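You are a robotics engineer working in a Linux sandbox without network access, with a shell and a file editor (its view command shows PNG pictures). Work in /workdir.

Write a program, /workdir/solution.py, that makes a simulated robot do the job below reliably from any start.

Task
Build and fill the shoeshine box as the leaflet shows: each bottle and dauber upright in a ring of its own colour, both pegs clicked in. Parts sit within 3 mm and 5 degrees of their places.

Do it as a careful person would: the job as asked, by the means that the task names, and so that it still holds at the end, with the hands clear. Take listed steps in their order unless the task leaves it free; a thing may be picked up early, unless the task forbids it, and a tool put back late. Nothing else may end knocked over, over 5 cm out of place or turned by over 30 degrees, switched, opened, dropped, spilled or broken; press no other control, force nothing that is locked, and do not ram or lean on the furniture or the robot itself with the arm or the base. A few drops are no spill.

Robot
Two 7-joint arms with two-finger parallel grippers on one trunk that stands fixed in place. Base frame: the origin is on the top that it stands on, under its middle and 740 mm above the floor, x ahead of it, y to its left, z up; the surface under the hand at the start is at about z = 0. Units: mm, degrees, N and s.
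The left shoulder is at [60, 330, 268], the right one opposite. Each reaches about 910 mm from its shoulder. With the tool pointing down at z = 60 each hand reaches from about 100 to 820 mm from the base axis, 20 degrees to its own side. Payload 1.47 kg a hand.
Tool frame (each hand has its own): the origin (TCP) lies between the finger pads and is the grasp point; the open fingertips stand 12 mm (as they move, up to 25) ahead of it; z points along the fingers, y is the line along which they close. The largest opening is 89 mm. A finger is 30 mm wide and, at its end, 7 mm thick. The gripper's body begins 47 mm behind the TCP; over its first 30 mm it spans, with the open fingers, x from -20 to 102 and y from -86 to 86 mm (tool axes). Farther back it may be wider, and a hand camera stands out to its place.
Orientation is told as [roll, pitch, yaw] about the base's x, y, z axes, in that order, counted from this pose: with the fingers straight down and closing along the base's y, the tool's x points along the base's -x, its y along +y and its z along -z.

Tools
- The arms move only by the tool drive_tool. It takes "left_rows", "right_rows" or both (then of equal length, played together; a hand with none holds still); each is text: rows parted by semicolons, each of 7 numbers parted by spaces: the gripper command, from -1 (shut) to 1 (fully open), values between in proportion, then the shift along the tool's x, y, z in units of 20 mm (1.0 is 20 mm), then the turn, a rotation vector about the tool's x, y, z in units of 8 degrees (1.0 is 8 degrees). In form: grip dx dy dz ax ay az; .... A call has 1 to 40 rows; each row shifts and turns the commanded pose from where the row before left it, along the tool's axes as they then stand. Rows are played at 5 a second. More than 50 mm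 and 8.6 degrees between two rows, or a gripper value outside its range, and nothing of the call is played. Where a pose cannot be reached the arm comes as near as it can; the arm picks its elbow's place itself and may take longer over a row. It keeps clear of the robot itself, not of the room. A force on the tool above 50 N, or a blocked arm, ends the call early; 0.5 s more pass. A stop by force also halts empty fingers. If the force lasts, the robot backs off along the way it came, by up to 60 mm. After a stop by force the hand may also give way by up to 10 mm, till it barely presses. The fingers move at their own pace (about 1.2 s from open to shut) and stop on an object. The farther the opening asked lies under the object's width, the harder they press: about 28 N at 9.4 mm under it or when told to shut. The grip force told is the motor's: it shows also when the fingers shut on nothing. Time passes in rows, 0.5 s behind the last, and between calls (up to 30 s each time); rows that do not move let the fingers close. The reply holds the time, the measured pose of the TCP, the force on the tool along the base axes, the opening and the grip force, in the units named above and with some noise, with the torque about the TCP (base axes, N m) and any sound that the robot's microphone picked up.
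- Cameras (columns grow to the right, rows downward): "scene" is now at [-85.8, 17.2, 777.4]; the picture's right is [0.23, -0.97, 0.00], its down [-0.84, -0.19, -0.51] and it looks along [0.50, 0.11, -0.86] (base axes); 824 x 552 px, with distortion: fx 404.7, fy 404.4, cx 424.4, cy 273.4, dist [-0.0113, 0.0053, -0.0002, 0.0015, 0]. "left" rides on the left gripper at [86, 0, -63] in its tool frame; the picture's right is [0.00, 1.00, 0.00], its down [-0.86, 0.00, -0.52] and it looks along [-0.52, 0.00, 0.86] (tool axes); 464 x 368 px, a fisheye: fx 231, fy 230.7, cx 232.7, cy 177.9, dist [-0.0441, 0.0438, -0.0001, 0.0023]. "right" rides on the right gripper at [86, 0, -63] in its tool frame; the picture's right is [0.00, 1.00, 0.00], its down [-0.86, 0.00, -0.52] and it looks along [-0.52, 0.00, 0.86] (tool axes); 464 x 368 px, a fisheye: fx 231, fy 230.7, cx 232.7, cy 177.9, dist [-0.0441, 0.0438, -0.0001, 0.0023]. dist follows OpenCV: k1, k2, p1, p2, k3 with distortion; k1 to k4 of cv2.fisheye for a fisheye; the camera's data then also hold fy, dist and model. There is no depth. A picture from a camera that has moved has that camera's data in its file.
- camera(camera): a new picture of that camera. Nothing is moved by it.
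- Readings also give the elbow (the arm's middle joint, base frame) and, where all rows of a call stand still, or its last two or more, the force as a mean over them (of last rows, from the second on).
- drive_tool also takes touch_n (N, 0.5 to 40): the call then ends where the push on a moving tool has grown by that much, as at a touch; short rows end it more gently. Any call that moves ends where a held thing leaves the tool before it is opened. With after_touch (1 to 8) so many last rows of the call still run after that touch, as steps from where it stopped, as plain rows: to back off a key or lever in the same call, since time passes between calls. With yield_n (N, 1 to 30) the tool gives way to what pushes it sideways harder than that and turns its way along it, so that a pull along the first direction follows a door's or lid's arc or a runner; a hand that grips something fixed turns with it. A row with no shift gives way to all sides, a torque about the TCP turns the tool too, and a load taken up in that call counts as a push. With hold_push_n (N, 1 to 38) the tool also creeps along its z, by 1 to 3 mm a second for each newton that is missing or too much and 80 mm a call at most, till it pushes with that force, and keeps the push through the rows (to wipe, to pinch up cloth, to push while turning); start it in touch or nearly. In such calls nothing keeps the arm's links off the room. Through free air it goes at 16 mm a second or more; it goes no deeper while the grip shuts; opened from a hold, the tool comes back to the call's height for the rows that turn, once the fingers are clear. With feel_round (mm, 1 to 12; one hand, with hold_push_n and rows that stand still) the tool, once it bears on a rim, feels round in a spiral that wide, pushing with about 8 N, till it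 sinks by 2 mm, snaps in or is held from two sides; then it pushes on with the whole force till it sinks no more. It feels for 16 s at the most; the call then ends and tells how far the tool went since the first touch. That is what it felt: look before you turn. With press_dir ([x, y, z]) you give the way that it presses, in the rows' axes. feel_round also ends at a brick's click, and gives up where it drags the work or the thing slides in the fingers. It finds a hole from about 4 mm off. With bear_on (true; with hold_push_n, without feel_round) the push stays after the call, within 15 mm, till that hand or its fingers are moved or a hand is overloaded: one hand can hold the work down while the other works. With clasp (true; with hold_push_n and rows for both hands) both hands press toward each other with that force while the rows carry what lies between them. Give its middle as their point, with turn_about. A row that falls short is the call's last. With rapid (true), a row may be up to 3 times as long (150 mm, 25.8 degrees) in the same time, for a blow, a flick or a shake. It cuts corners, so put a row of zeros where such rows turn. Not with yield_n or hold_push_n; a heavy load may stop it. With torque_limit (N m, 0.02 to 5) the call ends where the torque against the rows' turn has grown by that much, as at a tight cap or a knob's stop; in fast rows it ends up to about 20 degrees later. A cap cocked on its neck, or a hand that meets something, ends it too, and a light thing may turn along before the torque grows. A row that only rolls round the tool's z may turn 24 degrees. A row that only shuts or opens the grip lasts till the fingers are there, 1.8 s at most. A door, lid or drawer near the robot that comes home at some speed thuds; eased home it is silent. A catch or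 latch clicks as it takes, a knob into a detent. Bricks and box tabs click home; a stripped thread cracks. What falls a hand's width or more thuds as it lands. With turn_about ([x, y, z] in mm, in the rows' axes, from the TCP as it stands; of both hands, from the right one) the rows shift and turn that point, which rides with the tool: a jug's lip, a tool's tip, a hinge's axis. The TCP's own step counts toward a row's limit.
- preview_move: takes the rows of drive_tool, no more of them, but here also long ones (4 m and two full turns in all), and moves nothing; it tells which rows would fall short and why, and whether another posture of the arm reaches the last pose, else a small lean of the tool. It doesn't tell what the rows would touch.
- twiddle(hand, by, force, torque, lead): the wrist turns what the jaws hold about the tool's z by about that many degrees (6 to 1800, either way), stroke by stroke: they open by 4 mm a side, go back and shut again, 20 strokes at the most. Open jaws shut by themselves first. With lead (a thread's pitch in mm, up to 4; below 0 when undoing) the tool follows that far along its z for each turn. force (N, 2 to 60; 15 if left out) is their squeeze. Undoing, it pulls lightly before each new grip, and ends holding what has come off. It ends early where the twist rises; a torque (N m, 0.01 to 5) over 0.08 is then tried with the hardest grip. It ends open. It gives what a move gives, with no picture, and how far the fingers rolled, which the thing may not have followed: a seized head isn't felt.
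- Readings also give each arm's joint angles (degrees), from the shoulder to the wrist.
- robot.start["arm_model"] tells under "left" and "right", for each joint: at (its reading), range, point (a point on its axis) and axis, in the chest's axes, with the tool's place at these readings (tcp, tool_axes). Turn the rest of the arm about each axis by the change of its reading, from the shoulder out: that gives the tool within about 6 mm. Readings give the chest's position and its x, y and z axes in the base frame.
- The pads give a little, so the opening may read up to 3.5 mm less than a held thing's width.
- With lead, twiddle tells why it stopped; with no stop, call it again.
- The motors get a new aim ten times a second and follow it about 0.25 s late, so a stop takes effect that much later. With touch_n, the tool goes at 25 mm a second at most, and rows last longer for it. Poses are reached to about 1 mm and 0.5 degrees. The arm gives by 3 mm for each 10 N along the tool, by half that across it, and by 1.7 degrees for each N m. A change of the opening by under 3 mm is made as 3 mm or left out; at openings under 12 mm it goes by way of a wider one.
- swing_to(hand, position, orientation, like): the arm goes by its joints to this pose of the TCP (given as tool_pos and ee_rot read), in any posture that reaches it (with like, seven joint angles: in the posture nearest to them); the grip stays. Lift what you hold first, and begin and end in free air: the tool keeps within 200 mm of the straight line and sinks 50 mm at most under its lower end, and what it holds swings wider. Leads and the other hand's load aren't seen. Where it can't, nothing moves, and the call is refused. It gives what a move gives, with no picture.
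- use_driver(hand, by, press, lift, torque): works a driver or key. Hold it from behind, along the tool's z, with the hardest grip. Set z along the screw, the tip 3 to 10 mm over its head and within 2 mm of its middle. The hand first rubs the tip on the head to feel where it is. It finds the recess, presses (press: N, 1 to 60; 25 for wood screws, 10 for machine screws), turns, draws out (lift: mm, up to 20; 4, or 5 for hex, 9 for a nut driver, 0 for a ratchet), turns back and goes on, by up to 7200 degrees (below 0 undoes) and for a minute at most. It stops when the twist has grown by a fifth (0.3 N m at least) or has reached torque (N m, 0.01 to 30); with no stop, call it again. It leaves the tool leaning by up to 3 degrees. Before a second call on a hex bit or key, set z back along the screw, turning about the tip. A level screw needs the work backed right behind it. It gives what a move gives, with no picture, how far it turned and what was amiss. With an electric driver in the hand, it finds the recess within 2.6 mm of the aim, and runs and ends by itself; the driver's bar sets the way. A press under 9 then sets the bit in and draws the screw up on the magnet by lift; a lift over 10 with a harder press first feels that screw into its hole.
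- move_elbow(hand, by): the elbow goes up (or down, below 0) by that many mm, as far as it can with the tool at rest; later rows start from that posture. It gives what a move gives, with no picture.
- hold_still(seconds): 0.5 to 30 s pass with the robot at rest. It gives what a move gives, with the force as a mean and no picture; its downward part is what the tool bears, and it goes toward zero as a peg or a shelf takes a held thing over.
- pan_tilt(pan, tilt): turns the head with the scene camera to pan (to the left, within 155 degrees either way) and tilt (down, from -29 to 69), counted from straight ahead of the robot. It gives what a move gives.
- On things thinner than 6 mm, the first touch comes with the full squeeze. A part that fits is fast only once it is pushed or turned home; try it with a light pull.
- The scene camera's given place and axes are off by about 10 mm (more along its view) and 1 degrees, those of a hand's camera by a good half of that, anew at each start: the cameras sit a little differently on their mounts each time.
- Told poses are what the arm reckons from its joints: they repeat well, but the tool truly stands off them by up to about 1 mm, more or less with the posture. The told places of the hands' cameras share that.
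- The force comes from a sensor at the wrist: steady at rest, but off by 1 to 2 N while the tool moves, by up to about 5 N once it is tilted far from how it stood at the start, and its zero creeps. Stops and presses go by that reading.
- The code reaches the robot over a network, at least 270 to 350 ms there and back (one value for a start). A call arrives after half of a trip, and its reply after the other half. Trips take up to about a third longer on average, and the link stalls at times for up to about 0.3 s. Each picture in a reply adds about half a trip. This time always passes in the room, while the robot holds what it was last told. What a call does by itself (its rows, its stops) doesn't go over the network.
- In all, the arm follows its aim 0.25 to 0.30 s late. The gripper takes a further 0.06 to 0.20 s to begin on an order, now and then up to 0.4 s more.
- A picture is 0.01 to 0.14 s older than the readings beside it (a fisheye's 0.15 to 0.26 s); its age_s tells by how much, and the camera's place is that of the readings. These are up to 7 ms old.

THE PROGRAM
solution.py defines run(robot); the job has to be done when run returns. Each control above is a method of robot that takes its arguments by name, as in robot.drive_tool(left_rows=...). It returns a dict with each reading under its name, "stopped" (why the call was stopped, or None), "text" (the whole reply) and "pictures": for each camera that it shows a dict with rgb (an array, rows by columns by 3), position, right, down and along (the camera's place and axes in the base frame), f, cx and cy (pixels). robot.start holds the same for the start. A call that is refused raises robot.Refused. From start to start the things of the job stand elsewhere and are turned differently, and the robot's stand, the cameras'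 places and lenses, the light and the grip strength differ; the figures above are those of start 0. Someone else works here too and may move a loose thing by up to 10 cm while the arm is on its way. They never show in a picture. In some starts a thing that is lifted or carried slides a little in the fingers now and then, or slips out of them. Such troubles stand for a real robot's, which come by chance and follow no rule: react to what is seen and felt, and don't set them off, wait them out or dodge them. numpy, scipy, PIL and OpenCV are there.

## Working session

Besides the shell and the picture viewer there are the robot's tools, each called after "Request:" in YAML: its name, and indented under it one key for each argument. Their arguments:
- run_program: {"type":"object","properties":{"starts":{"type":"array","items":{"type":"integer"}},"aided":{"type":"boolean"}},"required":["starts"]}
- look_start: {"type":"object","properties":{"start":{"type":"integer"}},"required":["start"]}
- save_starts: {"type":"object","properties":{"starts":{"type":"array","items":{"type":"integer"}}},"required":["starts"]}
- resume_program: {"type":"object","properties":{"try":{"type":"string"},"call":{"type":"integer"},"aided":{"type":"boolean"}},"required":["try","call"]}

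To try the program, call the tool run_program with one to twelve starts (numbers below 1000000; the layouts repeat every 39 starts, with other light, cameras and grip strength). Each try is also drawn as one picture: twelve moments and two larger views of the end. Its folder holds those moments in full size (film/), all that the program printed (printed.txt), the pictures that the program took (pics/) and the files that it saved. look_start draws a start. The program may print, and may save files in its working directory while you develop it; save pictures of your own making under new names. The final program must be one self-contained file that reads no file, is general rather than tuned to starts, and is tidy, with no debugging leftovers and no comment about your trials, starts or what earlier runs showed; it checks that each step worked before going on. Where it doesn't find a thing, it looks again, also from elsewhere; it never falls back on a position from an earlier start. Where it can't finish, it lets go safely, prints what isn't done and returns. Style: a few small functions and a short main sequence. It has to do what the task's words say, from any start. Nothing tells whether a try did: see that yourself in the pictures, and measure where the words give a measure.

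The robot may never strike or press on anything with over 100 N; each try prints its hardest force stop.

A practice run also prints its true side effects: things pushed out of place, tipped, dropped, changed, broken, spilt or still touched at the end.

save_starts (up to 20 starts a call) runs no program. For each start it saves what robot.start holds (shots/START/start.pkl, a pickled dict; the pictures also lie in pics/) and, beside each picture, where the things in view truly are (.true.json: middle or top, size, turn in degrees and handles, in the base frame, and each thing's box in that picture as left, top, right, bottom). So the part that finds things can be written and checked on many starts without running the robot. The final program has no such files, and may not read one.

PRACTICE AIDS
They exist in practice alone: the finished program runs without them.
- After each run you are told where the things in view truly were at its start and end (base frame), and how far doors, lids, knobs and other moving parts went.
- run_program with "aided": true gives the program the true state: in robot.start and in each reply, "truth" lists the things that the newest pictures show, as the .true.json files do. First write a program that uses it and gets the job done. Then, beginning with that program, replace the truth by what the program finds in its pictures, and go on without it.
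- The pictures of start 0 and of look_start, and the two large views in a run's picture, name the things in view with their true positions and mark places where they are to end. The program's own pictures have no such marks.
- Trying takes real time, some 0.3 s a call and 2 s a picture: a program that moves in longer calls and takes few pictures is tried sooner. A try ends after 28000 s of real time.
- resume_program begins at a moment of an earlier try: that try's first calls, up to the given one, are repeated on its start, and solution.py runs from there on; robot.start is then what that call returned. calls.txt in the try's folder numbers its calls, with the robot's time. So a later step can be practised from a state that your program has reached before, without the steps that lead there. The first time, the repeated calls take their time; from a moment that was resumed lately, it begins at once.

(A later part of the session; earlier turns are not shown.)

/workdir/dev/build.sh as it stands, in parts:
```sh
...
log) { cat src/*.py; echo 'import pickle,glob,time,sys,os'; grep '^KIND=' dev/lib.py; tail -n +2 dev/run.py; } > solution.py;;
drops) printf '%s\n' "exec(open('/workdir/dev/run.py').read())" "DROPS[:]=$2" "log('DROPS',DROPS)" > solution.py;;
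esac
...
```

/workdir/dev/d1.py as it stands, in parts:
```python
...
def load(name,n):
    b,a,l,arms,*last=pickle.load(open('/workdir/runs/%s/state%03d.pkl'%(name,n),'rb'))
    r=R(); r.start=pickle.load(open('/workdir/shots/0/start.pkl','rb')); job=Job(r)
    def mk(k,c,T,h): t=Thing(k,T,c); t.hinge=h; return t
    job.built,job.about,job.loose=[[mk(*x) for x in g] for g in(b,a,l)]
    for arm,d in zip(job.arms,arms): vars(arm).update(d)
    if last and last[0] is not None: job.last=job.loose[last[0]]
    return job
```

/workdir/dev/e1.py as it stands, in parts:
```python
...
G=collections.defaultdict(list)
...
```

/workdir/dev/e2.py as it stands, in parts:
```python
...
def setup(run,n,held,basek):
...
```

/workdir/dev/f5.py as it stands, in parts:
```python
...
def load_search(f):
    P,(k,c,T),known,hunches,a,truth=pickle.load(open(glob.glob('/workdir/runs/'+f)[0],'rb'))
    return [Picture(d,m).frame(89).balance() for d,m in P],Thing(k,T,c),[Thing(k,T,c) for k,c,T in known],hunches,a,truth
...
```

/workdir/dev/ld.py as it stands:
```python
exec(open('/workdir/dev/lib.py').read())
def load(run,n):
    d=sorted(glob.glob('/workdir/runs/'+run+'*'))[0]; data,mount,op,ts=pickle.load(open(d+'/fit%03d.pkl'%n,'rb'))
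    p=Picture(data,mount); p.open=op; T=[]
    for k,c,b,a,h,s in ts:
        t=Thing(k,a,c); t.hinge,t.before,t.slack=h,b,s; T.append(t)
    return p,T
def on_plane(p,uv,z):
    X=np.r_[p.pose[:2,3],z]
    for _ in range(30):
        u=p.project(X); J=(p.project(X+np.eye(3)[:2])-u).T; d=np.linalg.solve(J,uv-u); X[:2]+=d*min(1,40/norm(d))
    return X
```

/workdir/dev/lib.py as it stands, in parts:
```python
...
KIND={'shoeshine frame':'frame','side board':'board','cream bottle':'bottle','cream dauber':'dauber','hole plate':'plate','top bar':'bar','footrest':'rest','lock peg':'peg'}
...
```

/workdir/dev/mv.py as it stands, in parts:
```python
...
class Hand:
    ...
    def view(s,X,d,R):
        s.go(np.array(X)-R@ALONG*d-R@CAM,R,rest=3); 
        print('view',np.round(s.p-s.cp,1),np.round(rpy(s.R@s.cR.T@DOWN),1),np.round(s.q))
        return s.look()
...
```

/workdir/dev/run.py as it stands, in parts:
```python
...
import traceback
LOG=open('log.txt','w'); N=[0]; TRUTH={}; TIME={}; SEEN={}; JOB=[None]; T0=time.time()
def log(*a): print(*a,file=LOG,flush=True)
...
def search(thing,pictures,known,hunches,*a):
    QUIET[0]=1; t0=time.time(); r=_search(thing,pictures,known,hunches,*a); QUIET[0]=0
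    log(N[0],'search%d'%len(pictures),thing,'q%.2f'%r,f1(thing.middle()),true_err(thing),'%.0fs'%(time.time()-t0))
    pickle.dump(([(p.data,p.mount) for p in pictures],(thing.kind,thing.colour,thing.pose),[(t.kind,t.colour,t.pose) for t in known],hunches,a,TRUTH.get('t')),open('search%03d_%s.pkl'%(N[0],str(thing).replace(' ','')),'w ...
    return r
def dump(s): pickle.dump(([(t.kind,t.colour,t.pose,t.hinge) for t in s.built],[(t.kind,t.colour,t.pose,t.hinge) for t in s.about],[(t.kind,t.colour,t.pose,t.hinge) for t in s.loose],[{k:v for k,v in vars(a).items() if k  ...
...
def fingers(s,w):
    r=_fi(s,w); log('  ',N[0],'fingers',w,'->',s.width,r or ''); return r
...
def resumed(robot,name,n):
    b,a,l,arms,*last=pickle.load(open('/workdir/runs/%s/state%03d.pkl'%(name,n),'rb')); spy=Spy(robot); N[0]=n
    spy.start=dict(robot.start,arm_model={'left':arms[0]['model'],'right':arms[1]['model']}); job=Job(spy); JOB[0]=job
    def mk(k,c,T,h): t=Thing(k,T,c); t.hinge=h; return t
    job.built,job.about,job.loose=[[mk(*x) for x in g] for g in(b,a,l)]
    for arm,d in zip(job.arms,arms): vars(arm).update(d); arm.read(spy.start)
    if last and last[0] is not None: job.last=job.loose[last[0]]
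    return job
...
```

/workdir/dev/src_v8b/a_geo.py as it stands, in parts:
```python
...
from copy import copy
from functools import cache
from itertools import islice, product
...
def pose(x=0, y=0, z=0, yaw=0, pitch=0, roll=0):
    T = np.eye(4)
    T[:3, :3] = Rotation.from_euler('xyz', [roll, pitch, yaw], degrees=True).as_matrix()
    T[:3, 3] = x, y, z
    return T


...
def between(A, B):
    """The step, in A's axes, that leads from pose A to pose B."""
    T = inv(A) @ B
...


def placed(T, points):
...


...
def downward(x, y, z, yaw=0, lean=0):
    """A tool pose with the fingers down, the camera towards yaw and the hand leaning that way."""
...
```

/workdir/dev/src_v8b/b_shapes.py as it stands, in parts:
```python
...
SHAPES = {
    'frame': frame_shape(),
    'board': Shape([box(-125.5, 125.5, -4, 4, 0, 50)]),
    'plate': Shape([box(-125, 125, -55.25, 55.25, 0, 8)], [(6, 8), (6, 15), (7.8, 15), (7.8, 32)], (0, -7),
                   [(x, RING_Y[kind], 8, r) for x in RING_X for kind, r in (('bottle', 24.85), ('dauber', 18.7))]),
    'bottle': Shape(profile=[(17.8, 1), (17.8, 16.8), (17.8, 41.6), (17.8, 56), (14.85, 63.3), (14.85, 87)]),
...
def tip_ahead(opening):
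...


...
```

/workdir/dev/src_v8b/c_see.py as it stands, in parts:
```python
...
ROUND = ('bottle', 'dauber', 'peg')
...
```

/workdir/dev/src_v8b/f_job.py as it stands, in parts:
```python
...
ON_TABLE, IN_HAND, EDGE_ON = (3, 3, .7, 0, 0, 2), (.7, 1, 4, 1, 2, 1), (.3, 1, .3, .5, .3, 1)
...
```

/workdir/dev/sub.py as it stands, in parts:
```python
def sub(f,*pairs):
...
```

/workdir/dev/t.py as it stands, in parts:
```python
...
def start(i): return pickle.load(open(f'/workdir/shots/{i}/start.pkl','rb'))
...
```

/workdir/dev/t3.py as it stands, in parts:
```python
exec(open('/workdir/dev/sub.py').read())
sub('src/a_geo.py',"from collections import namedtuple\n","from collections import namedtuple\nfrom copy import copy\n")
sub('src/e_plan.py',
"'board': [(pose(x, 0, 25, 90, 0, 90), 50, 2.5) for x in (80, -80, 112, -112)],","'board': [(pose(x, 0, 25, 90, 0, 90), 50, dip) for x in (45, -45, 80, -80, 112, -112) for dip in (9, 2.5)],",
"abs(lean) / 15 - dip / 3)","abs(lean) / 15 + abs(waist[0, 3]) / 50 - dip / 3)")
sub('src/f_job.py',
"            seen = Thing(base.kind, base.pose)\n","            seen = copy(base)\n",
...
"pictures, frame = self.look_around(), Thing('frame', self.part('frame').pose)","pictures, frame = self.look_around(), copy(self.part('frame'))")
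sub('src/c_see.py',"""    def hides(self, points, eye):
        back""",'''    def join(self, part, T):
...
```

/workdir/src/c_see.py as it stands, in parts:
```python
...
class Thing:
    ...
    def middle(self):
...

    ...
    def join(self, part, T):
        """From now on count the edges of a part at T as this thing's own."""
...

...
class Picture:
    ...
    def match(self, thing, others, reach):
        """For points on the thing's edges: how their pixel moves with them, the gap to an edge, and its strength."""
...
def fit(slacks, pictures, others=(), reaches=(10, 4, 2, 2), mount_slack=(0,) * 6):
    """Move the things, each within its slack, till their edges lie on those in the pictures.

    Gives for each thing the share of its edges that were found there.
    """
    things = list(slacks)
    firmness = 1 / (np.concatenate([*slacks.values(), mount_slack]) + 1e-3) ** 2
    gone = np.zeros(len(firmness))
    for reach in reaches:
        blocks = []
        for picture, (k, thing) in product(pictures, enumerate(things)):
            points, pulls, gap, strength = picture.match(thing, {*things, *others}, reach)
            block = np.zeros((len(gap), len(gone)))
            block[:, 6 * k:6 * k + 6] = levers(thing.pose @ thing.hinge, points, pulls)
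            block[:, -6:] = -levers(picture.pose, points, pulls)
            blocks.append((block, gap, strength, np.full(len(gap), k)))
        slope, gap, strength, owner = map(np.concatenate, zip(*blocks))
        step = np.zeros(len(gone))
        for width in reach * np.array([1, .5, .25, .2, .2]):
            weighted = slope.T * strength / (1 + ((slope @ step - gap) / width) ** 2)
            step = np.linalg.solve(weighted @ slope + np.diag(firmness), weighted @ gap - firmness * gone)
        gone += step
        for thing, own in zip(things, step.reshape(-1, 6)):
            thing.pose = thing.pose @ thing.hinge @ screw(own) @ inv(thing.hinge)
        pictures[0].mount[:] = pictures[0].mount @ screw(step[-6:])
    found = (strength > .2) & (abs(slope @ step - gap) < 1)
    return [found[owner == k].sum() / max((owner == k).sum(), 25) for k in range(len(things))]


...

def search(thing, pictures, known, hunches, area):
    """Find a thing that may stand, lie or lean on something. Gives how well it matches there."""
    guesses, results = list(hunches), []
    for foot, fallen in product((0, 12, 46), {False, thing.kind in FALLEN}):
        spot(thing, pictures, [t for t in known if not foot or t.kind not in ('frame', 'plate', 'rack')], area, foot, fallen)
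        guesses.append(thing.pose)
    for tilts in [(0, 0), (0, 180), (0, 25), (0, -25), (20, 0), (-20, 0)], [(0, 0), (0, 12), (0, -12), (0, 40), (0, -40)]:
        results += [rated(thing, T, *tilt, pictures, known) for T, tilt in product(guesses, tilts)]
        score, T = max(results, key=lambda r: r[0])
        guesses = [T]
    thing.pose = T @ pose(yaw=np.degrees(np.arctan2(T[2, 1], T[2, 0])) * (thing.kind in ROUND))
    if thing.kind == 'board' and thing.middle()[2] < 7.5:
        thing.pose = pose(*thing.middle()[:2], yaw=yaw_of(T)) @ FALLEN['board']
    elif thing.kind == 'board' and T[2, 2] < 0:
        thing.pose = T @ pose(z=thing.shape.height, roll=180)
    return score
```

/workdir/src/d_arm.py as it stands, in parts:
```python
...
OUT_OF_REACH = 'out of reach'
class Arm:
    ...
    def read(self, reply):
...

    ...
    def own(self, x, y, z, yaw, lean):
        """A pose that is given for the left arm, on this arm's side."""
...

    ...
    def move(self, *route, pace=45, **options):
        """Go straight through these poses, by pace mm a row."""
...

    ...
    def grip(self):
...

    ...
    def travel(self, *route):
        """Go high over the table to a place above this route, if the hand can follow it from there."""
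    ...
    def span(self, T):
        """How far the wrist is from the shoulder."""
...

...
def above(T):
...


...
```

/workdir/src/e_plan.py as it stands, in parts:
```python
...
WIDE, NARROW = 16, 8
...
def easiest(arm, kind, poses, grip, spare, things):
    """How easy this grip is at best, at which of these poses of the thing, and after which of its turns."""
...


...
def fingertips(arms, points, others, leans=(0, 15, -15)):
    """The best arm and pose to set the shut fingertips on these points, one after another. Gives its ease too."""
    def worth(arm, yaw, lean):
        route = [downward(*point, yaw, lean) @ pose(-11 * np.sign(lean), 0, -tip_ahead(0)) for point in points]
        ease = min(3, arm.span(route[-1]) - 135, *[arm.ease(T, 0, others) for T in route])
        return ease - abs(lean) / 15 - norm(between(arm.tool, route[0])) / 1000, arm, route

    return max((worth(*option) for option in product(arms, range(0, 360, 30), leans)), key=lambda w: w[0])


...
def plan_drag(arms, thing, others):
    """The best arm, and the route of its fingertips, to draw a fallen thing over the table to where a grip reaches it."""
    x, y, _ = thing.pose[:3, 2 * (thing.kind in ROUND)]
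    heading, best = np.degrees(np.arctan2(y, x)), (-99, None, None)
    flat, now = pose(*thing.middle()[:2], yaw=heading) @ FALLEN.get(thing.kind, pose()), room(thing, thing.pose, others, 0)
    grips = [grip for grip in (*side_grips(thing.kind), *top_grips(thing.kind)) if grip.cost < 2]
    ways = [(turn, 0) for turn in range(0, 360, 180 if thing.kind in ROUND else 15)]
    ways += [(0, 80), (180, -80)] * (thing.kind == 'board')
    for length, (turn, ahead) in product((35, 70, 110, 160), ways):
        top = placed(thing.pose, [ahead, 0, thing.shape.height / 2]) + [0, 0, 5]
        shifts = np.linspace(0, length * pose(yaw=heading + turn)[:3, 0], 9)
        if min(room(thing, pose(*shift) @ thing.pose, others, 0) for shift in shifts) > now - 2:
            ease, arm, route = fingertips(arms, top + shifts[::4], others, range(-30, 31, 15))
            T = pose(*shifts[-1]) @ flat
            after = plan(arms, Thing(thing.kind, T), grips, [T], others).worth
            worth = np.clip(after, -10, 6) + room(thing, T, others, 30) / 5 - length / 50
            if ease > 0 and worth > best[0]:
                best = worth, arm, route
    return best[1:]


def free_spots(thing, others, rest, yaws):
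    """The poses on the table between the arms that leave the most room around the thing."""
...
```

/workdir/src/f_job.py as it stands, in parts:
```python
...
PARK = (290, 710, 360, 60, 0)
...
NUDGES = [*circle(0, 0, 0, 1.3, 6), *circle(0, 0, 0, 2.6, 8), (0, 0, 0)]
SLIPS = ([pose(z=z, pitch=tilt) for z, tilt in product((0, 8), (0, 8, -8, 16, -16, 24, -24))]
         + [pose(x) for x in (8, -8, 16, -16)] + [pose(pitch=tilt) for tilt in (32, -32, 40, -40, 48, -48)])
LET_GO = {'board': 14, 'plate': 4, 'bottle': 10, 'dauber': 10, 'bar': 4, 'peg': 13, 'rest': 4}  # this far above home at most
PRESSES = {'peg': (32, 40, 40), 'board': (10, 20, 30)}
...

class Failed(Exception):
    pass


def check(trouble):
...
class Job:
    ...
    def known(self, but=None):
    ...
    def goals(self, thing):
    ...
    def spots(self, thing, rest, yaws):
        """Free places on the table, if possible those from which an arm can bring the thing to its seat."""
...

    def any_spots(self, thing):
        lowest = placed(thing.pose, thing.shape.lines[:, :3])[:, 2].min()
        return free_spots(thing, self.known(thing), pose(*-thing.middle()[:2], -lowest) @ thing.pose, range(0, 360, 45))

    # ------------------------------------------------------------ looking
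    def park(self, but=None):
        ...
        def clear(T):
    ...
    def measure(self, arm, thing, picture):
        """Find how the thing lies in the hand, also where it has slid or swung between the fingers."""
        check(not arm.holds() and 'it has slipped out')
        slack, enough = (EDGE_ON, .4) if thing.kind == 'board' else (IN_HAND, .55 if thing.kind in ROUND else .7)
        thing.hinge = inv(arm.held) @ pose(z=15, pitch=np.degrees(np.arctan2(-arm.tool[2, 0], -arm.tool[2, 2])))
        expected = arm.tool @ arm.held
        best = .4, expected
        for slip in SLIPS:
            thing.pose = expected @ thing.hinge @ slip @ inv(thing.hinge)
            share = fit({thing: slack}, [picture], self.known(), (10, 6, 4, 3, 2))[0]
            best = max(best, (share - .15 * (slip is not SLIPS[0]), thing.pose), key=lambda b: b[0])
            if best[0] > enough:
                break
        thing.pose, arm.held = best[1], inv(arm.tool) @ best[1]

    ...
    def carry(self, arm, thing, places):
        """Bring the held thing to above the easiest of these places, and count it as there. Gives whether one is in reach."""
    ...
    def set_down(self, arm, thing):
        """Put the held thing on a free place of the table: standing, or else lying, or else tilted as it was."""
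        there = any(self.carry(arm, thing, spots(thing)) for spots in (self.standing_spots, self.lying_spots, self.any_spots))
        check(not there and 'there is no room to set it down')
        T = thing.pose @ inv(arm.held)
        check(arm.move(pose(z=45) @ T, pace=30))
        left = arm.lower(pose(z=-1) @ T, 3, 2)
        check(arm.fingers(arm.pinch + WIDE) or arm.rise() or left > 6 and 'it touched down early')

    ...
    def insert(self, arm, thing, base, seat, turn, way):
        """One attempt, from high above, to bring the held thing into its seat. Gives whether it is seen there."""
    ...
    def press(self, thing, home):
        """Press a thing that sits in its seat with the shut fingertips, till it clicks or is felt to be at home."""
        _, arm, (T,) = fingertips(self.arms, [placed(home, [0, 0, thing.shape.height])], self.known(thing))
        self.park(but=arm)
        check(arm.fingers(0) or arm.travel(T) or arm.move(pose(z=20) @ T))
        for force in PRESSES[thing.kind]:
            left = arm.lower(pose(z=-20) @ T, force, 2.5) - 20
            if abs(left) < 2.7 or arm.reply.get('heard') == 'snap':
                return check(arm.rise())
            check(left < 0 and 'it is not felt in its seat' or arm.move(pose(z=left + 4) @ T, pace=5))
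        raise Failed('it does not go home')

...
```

```bash
cd /workdir; python3 - <<'E'
import sys; sys.path.insert(0,'dev')
from sub import sub
sub('src/f_job.py','''SLIPS = ([pose(z=z, pitch=tilt) for z, tilt in product((0, 8), (0, 8, -8, 16, -16, 24, -24))]
         + [pose(x) for x in (8, -8, 16, -16)] + [pose(pitch=tilt) for tilt in (32, -32, 40, -40, 48, -48)])
''','','''class Failed(Exception):''','''def slips(kind):
    """How a long thing may have swung or slid between the fingers, too far for a fit to follow."""
    swings = [pose(z=z, pitch=tilt) for z, tilt in product((0, 8), (0, 8, -8, 16, -16, 24, -24))]
    slides = [pose(x) for x in (8, -8, 16, -16)]
    wide_swings = [pose(pitch=tilt) for tilt in (32, -32, 40, -40, 48, -48)]
    return [] if kind in ROUND else swings[1:] + slides + wide_swings * (kind == 'board')


class Failed(Exception):''','''        slack, enough = (EDGE_ON, .4) if thing.kind == 'board' else (IN_HAND, .55 if thing.kind in ROUND else .7)
''','''        slack, enough = (EDGE_ON, .4) if thing.kind == 'board' else (IN_HAND, .7)
''','''        for slip in SLIPS:
''','''        for doubt, slip in [(0, pose()), *product([.15], slips(thing.kind))]:
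''','''(share - .15 * (slip is not SLIPS[0]), thing.pose)''','''(share - doubt, thing.pose)''',
'''        _, arm, (T,) = fingertips(self.arms, [placed(home, [0, 0, thing.shape.height])], self.known(thing))
        self.park(but=arm)
        check(arm.fingers(0) or arm.travel(T) or arm.move(pose(z=20) @ T))
''','''        ease, arm, (T,) = fingertips(self.arms, [placed(home, [0, 0, thing.shape.height])], self.known(thing))
        check(ease < -50 and 'no hand reaches it')
        self.park(but=arm)
        trouble = arm.fingers(0) or arm.travel(T)
        if trouble == OUT_OF_REACH:
            return self.press(thing, home)
        check(trouble or arm.move(pose(z=20) @ T))
''','''    def any_spots(self, thing):
        lowest = placed(thing.pose, thing.shape.lines[:, :3])[:, 2].min()
        return free_spots(thing, self.known(thing), pose(*-thing.middle()[:2], -lowest) @ thing.pose, range(0, 360, 45))
''','''    def tilted_spots(self, T, thing):
        points = placed(T, thing.shape.lines[:, :3])
        rest = pose(*-points.mean(0)[:2], -points[:, 2].min()) @ T
        return free_spots(thing, self.known(thing), rest, range(0, 360, 45))
''','''        """Put the held thing on a free place of the table: standing, or else lying, or else tilted as it was."""
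        there = any(self.carry(arm, thing, spots(thing)) for spots in (self.standing_spots, self.lying_spots, self.any_spots))
''','''        """Put the held thing on a free place of the table: standing, or else lying, or else as the hand can hold it."""
        tilted = [partial(self.tilted_spots, tool @ arm.held) for tool in (arm.tool, downward(0, 0, 0))]
        there = any(self.carry(arm, thing, spots(thing)) for spots in (self.standing_spots, self.lying_spots, *tilted))
''')
sub('src/a_geo.py','from functools import cache','from functools import cache, partial')
sub('src/e_plan.py','''    """The best arm and pose to set the shut fingertips on these points, one after another. Gives its ease too."""
    def worth(arm, yaw, lean):
        route = [downward(*point, yaw, lean) @ pose(-11 * np.sign(lean), 0, -tip_ahead(0)) for point in points]
        ease = min(3, arm.span(route[-1]) - 135, *[arm.ease(T, 0, others) for T in route])
        return ease - abs(lean) / 15 - norm(between(arm.tool, route[0])) / 1000, arm, route

    return max((worth(*option) for option in product(arms, range(0, 360, 30), leans)), key=lambda w: w[0])
''','''    """How easy it is to set the shut fingertips on these points, one after another, with which arm and poses."""
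    options = []
    for arm, yaw, lean in product(arms, range(0, 360, 30), leans):
        route = [downward(*point, yaw, lean) @ pose(-11 * np.sign(lean), 0, -tip_ahead(0)) for point in points]
        ease = min(3, arm.span(route[-1]) - 135, *[arm.ease(T, 0, others) for T in route])
        options.append((ease - abs(lean) / 15 - norm(between(arm.tool, route[0])) / 400, ease, arm, route))
    return max(options, key=lambda o: o[0])[1:]
''','if ease > 0 and worth > best[0]:','if ease > 1 and worth > best[0]:')
E
grep -n "any_spots\|SLIPS" src/* dev/run.py; cat dev/f5.py | head -12
cat > dev/s1.py <<'E'
exec(open('/workdir/dev/f5.py').read().split("if __name__")[0])
_r=rated; R=[]
def rated(t,*a):
    r=_r(t,*a); R.append((r[0],np.degrees(np.arccos(r[1][2,2])),*placed(r[1],[0,0,t.shape.height/2]))); return r
for f in sys.argv[1:]:
    P,t,K,h,a,truth=load_search(f); R.clear(); search(t,P,K,h,*a); o=min([o for o in truth if KIND.get(o['name'])==t.kind],key=lambda o:norm(o['centre']-t.middle())); print(f,o['centre'],o['tilt'])
    print(' | '.join('%.2f t%.0f z%.0f'%(r[0],r[1],r[4]) for r in sorted(R)[::-1][:22]))
E
python3 dev/s1.py 045_start331/search392_bar.pkl 045_start331/search462_bar.pkl
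```

```text
exec(open('/workdir/dev/lib.py').read())
def load_search(f):
    P,(k,c,T),known,hunches,a,truth=pickle.load(open(glob.glob('/workdir/runs/'+f)[0],'rb'))
    return [Picture(d,m).frame(89).balance() for d,m in P],Thing(k,T,c),[Thing(k,T,c) for k,c,T in known],hunches,a,truth
def crop(p,t,K,n=50,s=4):
    im=overlay(p,[t],K,s)[::-1,::-1]; u=(p.project(t.middle())+.5)*s
    return cv2.getRectSubPix(np.ascontiguousarray(im),(2*n*s,2*n*s),tuple(u))
if __name__=='__main__':
    ims=[]
    for f in sys.argv[1:]:
        P,t,K,h,a,tr=load_search(f); print(len(P),[(p.pose[:3,3]-t.middle()).round() for p in P])
        ims+=[crop(p,t,K) for p in P[:3]]
045_start331/search392_bar.pkl [340.0, -601.0, 19.0] 0
2.08 t2 z21 | 2.07 t2 z21 | 2.07 t2 z21 | 2.07 t2 z21 | 2.07 t2 z21 | 2.04 t23 z25 | 2.01 t23 z25 | 1.97 t29 z28 | 1.92 t29 z28 | 1.84 t22 z26 | 1.84 t22 z26 | 1.83 t23 z26 | 1.83 t178 z19 | 1.82 t23 z26 | 1.79 t178 z20 | 1.67 t157 z22 | 1.47 t36 z27 | 0.98 t22 z62 | 0.98 t31 z57 | 0.91 t164 z63 | 0.87 t20 z67 | 0.87 t14 z69
045_start331/search462_bar.pkl [327.0, -600.0, 19.0] 0
2.11 t25 z26 | 2.10 t26 z26 | 2.10 t28 z26 | 2.07 t29 z27 | 2.06 t30 z27 | 1.94 t22 z25 | 1.93 t2 z20 | 1.93 t2 z20 | 1.91 t22 z25 | 1.89 t2 z21 | 1.88 t3 z21 | 1.87 t3 z21 | 1.80 t174 z22 | 1.64 t177 z20 | 1.63 t177 z20 | 1.41 t37 z27 | 1.03 t56 z27 | 0.90 t168 z64 | 0.86 t5 z68 | 0.85 t21 z65 | 0.63 t22 z59 | 0.62 t22 z74
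```

```bash
cd /workdir; cat > dev/s2.py <<'E'
exec(open('/workdir/dev/f5.py').read().split("if __name__")[0])
from multiprocessing import Pool
_r=rated; R=[]
def rated(t,*a):
    r=_r(t,*a); R.append((r[0],np.degrees(np.arccos(np.clip(r[1][2,2],-1,1))),*placed(r[1],[0,0,t.shape.height/2]))); return r
def one(f):
    P,t,K,h,a,truth=load_search(f[14:]); R.clear(); c=[o for o in truth or [] if KIND.get(o['name'])==t.kind]
    if not c or len(P)>6: return
    search(t,P,K,h,*a); o=min(c,key=lambda o:norm(o['centre']-t.middle()))
    return f[14:-4].replace('_start','/').replace('search',''),t.kind,np.array(R),np.array(o['centre']),o['tilt']
if __name__=='__main__':
    fs=[f for f in sorted(glob.glob('/workdir/runs/0[34]*/search*.pkl')) if f[14:17]>='039' and os.path.getsize(f)<4e6 and f[14:17]!='044']
    big=[f for f in fs if f.split('_')[-1][:-4] in('bar','plate','rest')]; boards=[f for f in fs if 'board' in f]; rest=[f for f in fs if f not in big+boards]
    print(len(big),len(boards),len(rest),flush=True)
    pickle.dump([x for x in Pool(2).imap(one,big+boards[::2]+rest[::5]) if x],open('/workdir/dev/s2.pkl','wb'))
E
cat > dev/s3.py <<'E'
import pickle,numpy as np
D=pickle.load(open('/workdir/dev/s2.pkl','rb')); print(len(D))
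for f,k,R,c,tilt in D:
    t=np.minimum(R[:,1],180-R[:,1]); ask=(t>8)&((t<72)|(k in('bar','plate','rest'))); a=R[:,0].argmax(); b=(R[:,0]-.25*ask).argmax(); e=np.linalg.norm(R[:,2:]-c,axis=1)
    if a!=b or ask[a] and k in('bar','plate','rest') or R[a,1]>150 and k in('bar','plate','rest'): print(f,'true t%.0f'%tilt,' -> '.join('%.2f t%.0f e%.0f'%(R[i,0],R[i,1],e[i]) for i in(a,b)))
E
timeout 570 python3 dev/s2.py && python3 dev/s3.py
```

```text
13 61 217
88
045/331/462_bar true t0 2.11 t25 e7 -> 1.93 t2 e1
```

```bash
cd /workdir; python3 - <<'E'
import sys; sys.path.insert(0,'dev')
from sub import sub
sub('src/c_see.py','''def search(thing, pictures''','''def askew(T):
    """Whether a thing at this pose neither stands nor lies, which is the less likely."""
    return .3 < abs(T[2, 2]) < .99


def search(thing, pictures''','''score, T = max(results, key=lambda r: r[0])''','''score, T = max(results, key=lambda r: r[0] - .25 * askew(r[1]))''')
E
grep '^   \(628\|630\|653\|655\) fit' runs/045_start331/log.txt | awk '{k=$1" "$2" "$3; c[k]++; if(c[k]<3||$3=="bar") print}' | cut -c1-130; python3 dev/g.py 045_start331 630 653 655 741
```

```text
   628 fit1 rest [0.1 0.7 0.4 -0.0 -0.3 -0.2] q0.87 err[1.4 -1.7 -0.6] -0.7
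   628 fit1 bar [0.0 0.0 -0.0 0.0 0.0 -0.0] q0.00 err[0.2 -1.5 -1.9] -0.6
   628 fit1 bar [0.0 0.0 -0.0 0.0 0.0 -0.0] q0.00 err[0.2 -1.5 -1.9] -0.6
   628 fit1 bar [-0.0 0.0 0.0 0.0 0.0 -0.0] q0.00 err[-13.4 1.7 -1.9] -0.6
   628 fit1 bar [0.0 0.0 0.0 0.0 0.0 -0.0] q0.00 err[13.8 -4.8 -1.9] -0.6
   630 fit1 rest [-0.0 -0.1 -0.0 0.0 -0.0 -0.0] q0.84 err[2.2 -1.7 -0.5] -0.6
   630 fit2 bar [0.3 1.7 0.1 0.0 -0.0 0.1] q0.70 err[0.1 -3.3 -2.1] -0.7
   630 fit2 bar [0.3 1.7 0.1 0.0 -0.0 0.1] q0.69 err[0.1 -3.3 -2.1] -0.7
   630 fit2 bar [0.4 1.7 0.1 0.0 0.0 0.1] q0.56 err[-13.4 0.0 -2.0] -0.7
   630 fit2 bar [-0.3 1.6 0.0 0.0 -0.0 0.1] q0.53 err[13.1 -6.4 -2.0] -0.7
   653 fit1 rest [-1.0 1.6 -4.4 -0.4 -1.7 0.3] q0.48 err[-7.5 -1.5 5.7] tilt2/7
   653 fit1 rest [0.2 1.8 -1.9 0.2 -0.1 -0.9] q0.21 err[-7.4 -1.5 6.3] tilt8/7
   653 fit1 bar [-0.0 0.3 -0.0 -0.0 -0.0 -0.3] q0.44 err[0.1 -2.5 -2.1] -0.4
   653 fit1 bar [-0.3 7.4 -0.2 -0.0 -0.0 -4.8] q0.54 err[-1.7 -9.5 -1.9] 4.1
   653 fit1 bar [-0.0 0.4 -0.0 -0.0 -0.0 -0.1] q0.44 err[-13.6 0.6 -2.1] -0.5
   653 fit1 bar [-0.0 0.3 -0.0 -0.0 -0.0 -0.2] q0.44 err[13.7 -5.9 -2.1] -0.5
   655 fit1 rest [-0.4 -0.2 0.4 -0.2 0.3 0.0] q0.83 err[1.4 -1.4 -0.9] -0.6
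   655 fit2 bar [-0.1 -2.2 0.1 -0.0 -0.0 -0.7] q0.22 err[-1.5 -7.3 -2.0] 4.8
   655 fit2 bar [-0.6 -7.3 0.1 -0.0 -0.0 -3.1] q0.21 err[-1.2 -2.2 -2.0] 7.2
   655 fit2 bar [-1.7 0.2 -0.1 -0.0 -0.0 -0.2] q0.24 err[-17.2 -7.3 -1.8] 4.4
   655 fit2 bar [1.7 -1.3 0.2 0.0 0.0 -0.4] q0.20 err[14.0 -10.6 -2.1] 4.5
```

View /workdir/v/a.png

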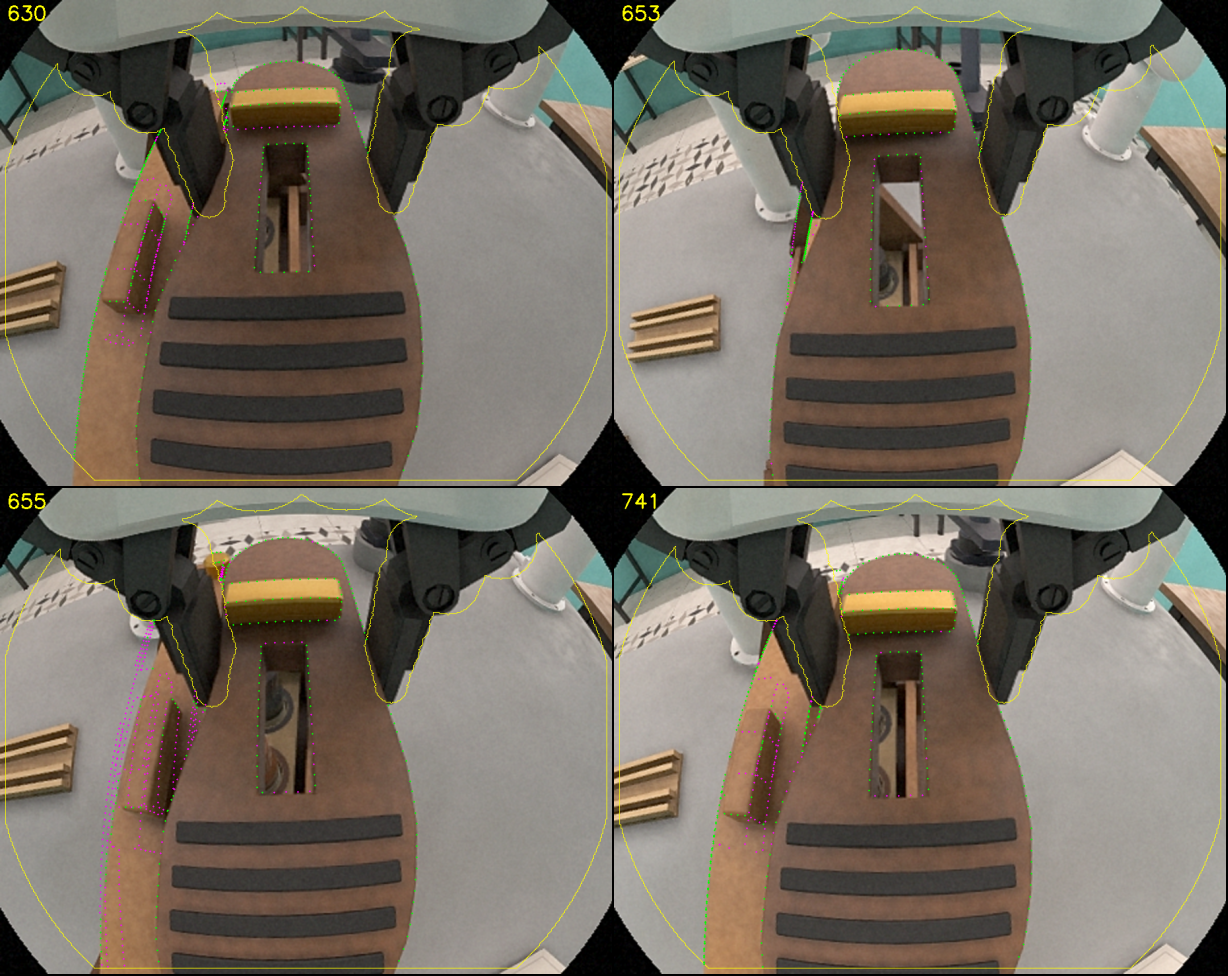

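```bash
cd /workdir; cat > dev/e6.py <<'E'
exec(open('/workdir/dev/e2.py').read().split('def one')[0])
def one(r):
    run,n,held,ph=r[:4]; p,bs,others=setup(run,n,held,r[11]); c=len(p.match(bs[0],others,2)[0])
    return run,n,held,ph,c,r[5],r[7]
if __name__=='__main__':
    print({k:len(s.lines) for k,s in SHAPES.items()})
    res=Pool(2).map(one,[r for r in rows if r[2] in('board','plate','bar','rest','peg') and r[0]<'044']); G=collections.defaultdict(list); W={(r[0],r[1]):r[4] for r in res}
    for r in res: G[r[2],r[3]].append((r[4]+(W.get((r[0],r[1]-2),0) if r[3]=='w2' else 0),r[5],r[6]))
    for k,v in sorted(G.items()): v=np.array(sorted(v)); print(k,'median',np.median(v[:,0]),'lowest',' '.join('%d/%.2f/e%.0f'%tuple(x) for x in v[:7]))
    p,bs,o=setup('045_start331',653,'rest','bar'); print([len(p.match(b,o,2)[0]) for b in bs])
E
timeout 500 python3 dev/e6.py
```

```text
{'frame': 1938, 'board': 404, 'plate': 892, 'bottle': 198, 'dauber': 150, 'bar': 748, 'peg': 82, 'rest': 421, 'rack': 552, 'block': 252, 'hand': 1016, 'leaflet': 966, 'overhang': 878}
('bar', 'end') median 361.5 lowest 209/0.82/e2 213/0.89/e2 213/0.90/e1 227/0.83/e1 227/0.92/e1 341/0.94/e1 345/0.55/e1
('bar', 'w1') median 213.0 lowest 167/0.82/e1 174/0.91/e1 177/0.90/e1 182/0.88/e0 187/0.94/e0 192/0.87/e0 193/0.93/e1
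('bar', 'w2') median 443.5 lowest 353/0.94/e1 370/0.94/e1 386/0.93/e1 395/0.90/e0 398/0.91/e1 407/0.96/e1 413/0.95/e0
('board', 'end') median 253.0 lowest 104/0.75/e2 150/0.89/e2 152/0.72/e2 155/0.86/e1 159/0.84/e1 169/0.92/e1 170/0.83/e1
('board', 'w1') median 489.0 lowest 368/0.81/e1 370/0.69/e2 380/0.56/e1 382/0.73/e1 383/0.70/e0 384/0.63/e3 388/0.60/e1
('board', 'w2') median 1006.0 lowest 767/0.85/e1 780/0.62/e0 781/0.67/e1 782/0.70/e2 785/0.82/e1 787/0.70/e0 789/0.73/e1
('peg', 'end') median 192.0 lowest 19/0.60/e2 59/0.86/e1 70/0.99/e1 78/0.73/e1 79/0.80/e1 80/0.68/e1 83/0.72/e0
('peg', 'w1') median 186.5 lowest 67/1.00/e1 82/0.91/e0 88/0.99/e1 99/0.93/e2 105/0.90/e1 113/0.91/e0 113/0.97/e1
('peg', 'w2') median 420.0 lowest 125/0.91/e0 134/0.93/e1 140/0.91/e1 159/0.91/e1 167/0.80/e1 177/0.90/e1 198/0.87/e1
('plate', 'end') median 416.5 lowest 185/0.83/e1 195/0.79/e1 216/0.47/e2 233/0.77/e1 262/0.81/e1 281/0.64/e2 320/0.82/e1
('plate', 'w1') median 513.5 lowest 427/0.72/e3 445/0.79/e2 472/0.76/e2 475/0.67/e0 477/0.78/e0 481/0.40/e0 482/0.82/e0
('plate', 'w2') median 968.0 lowest 868/0.81/e2 874/0.70/e3 896/0.79/e0 910/0.42/e0 923/0.59/e1 929/0.87/e1 931/0.78/e0
('rest', 'end') median 18.0 lowest 0/0.00/e0 3/0.12/e1 3/0.16/e2 4/0.16/e2 5/0.16/e2 7/0.24/e1 8/0.32/e1
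('rest', 'w1') median 76.5 lowest 0/0.00/e0 0/0.00/e1 0/0.00/e1 0/0.00/e2 0/0.00/e2 9/0.36/e2 10/0.40/e1
('rest', 'w2') median 216.5 lowest 83/0.65/e2 88/0.67/e1 109/0.73/e1 113/0.61/e1 116/0.72/e2 122/0.75/e1 127/0.84/e1
[41, 13, 13, 13]
```

```bash
cd /workdir; python3 - <<'E'
import sys; sys.path.insert(0,'dev')
from sub import sub
sub('src/c_see.py','''    return [found[owner == k].sum() / max((owner == k).sum(), 25) for k in range(len(things))]
''','''    return [found[owner == k].sum() / max((owner == k).sum(), len(t.shape.lines) / 8, 25) for k, t in enumerate(things)]
''','''    Gives for each thing the share of its edges that were found there.
''','''    Gives for each thing the share of its edges that were found there, which is low if little of it is in view.
''')
E
cat > dev/q1.py <<'E'
exec(open('/workdir/dev/run.py').read().replace("open('log.txt','w')","open('/tmp/log.txt','w')"))
def offline(name,n):
    st=pickle.load(open('/workdir/shots/0/start.pkl','rb'))
    class R: start=st; Refused=Exception
    return resumed(R,name,n)
if __name__=='__main__':
    j=offline('045_start329',107); t=j.last; home=j.goals(t)[0]; j.arms[1].tool=above(home@downward(0,0,50)); j.arms[0].tool=j.arms[0].own(*PARK)
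    e,a,(T,)=fingertips(j.arms,[placed(home,[0,0,50])],j.known(t)); print(e,a.name,T[:3,3],T[2,2])
    j=offline('045_start328',517); t=j.last; a=j.arms[1]; a.tool=t.pose@inv(a.held)
    for tool in a.tool,downward(0,0,0): print(easiest(a,t.kind,j.tilted_spots(tool@a.held,t),a.grip(),NARROW,j.known(t))[0])
E
cd /tmp && python3 /workdir/dev/q1.py; cd /workdir; dev/build.sh log
```

```text
3 right [ 208.75 -215.29   89.25] -0.9659258262890683
-99
12.0
1400 solution.py
```

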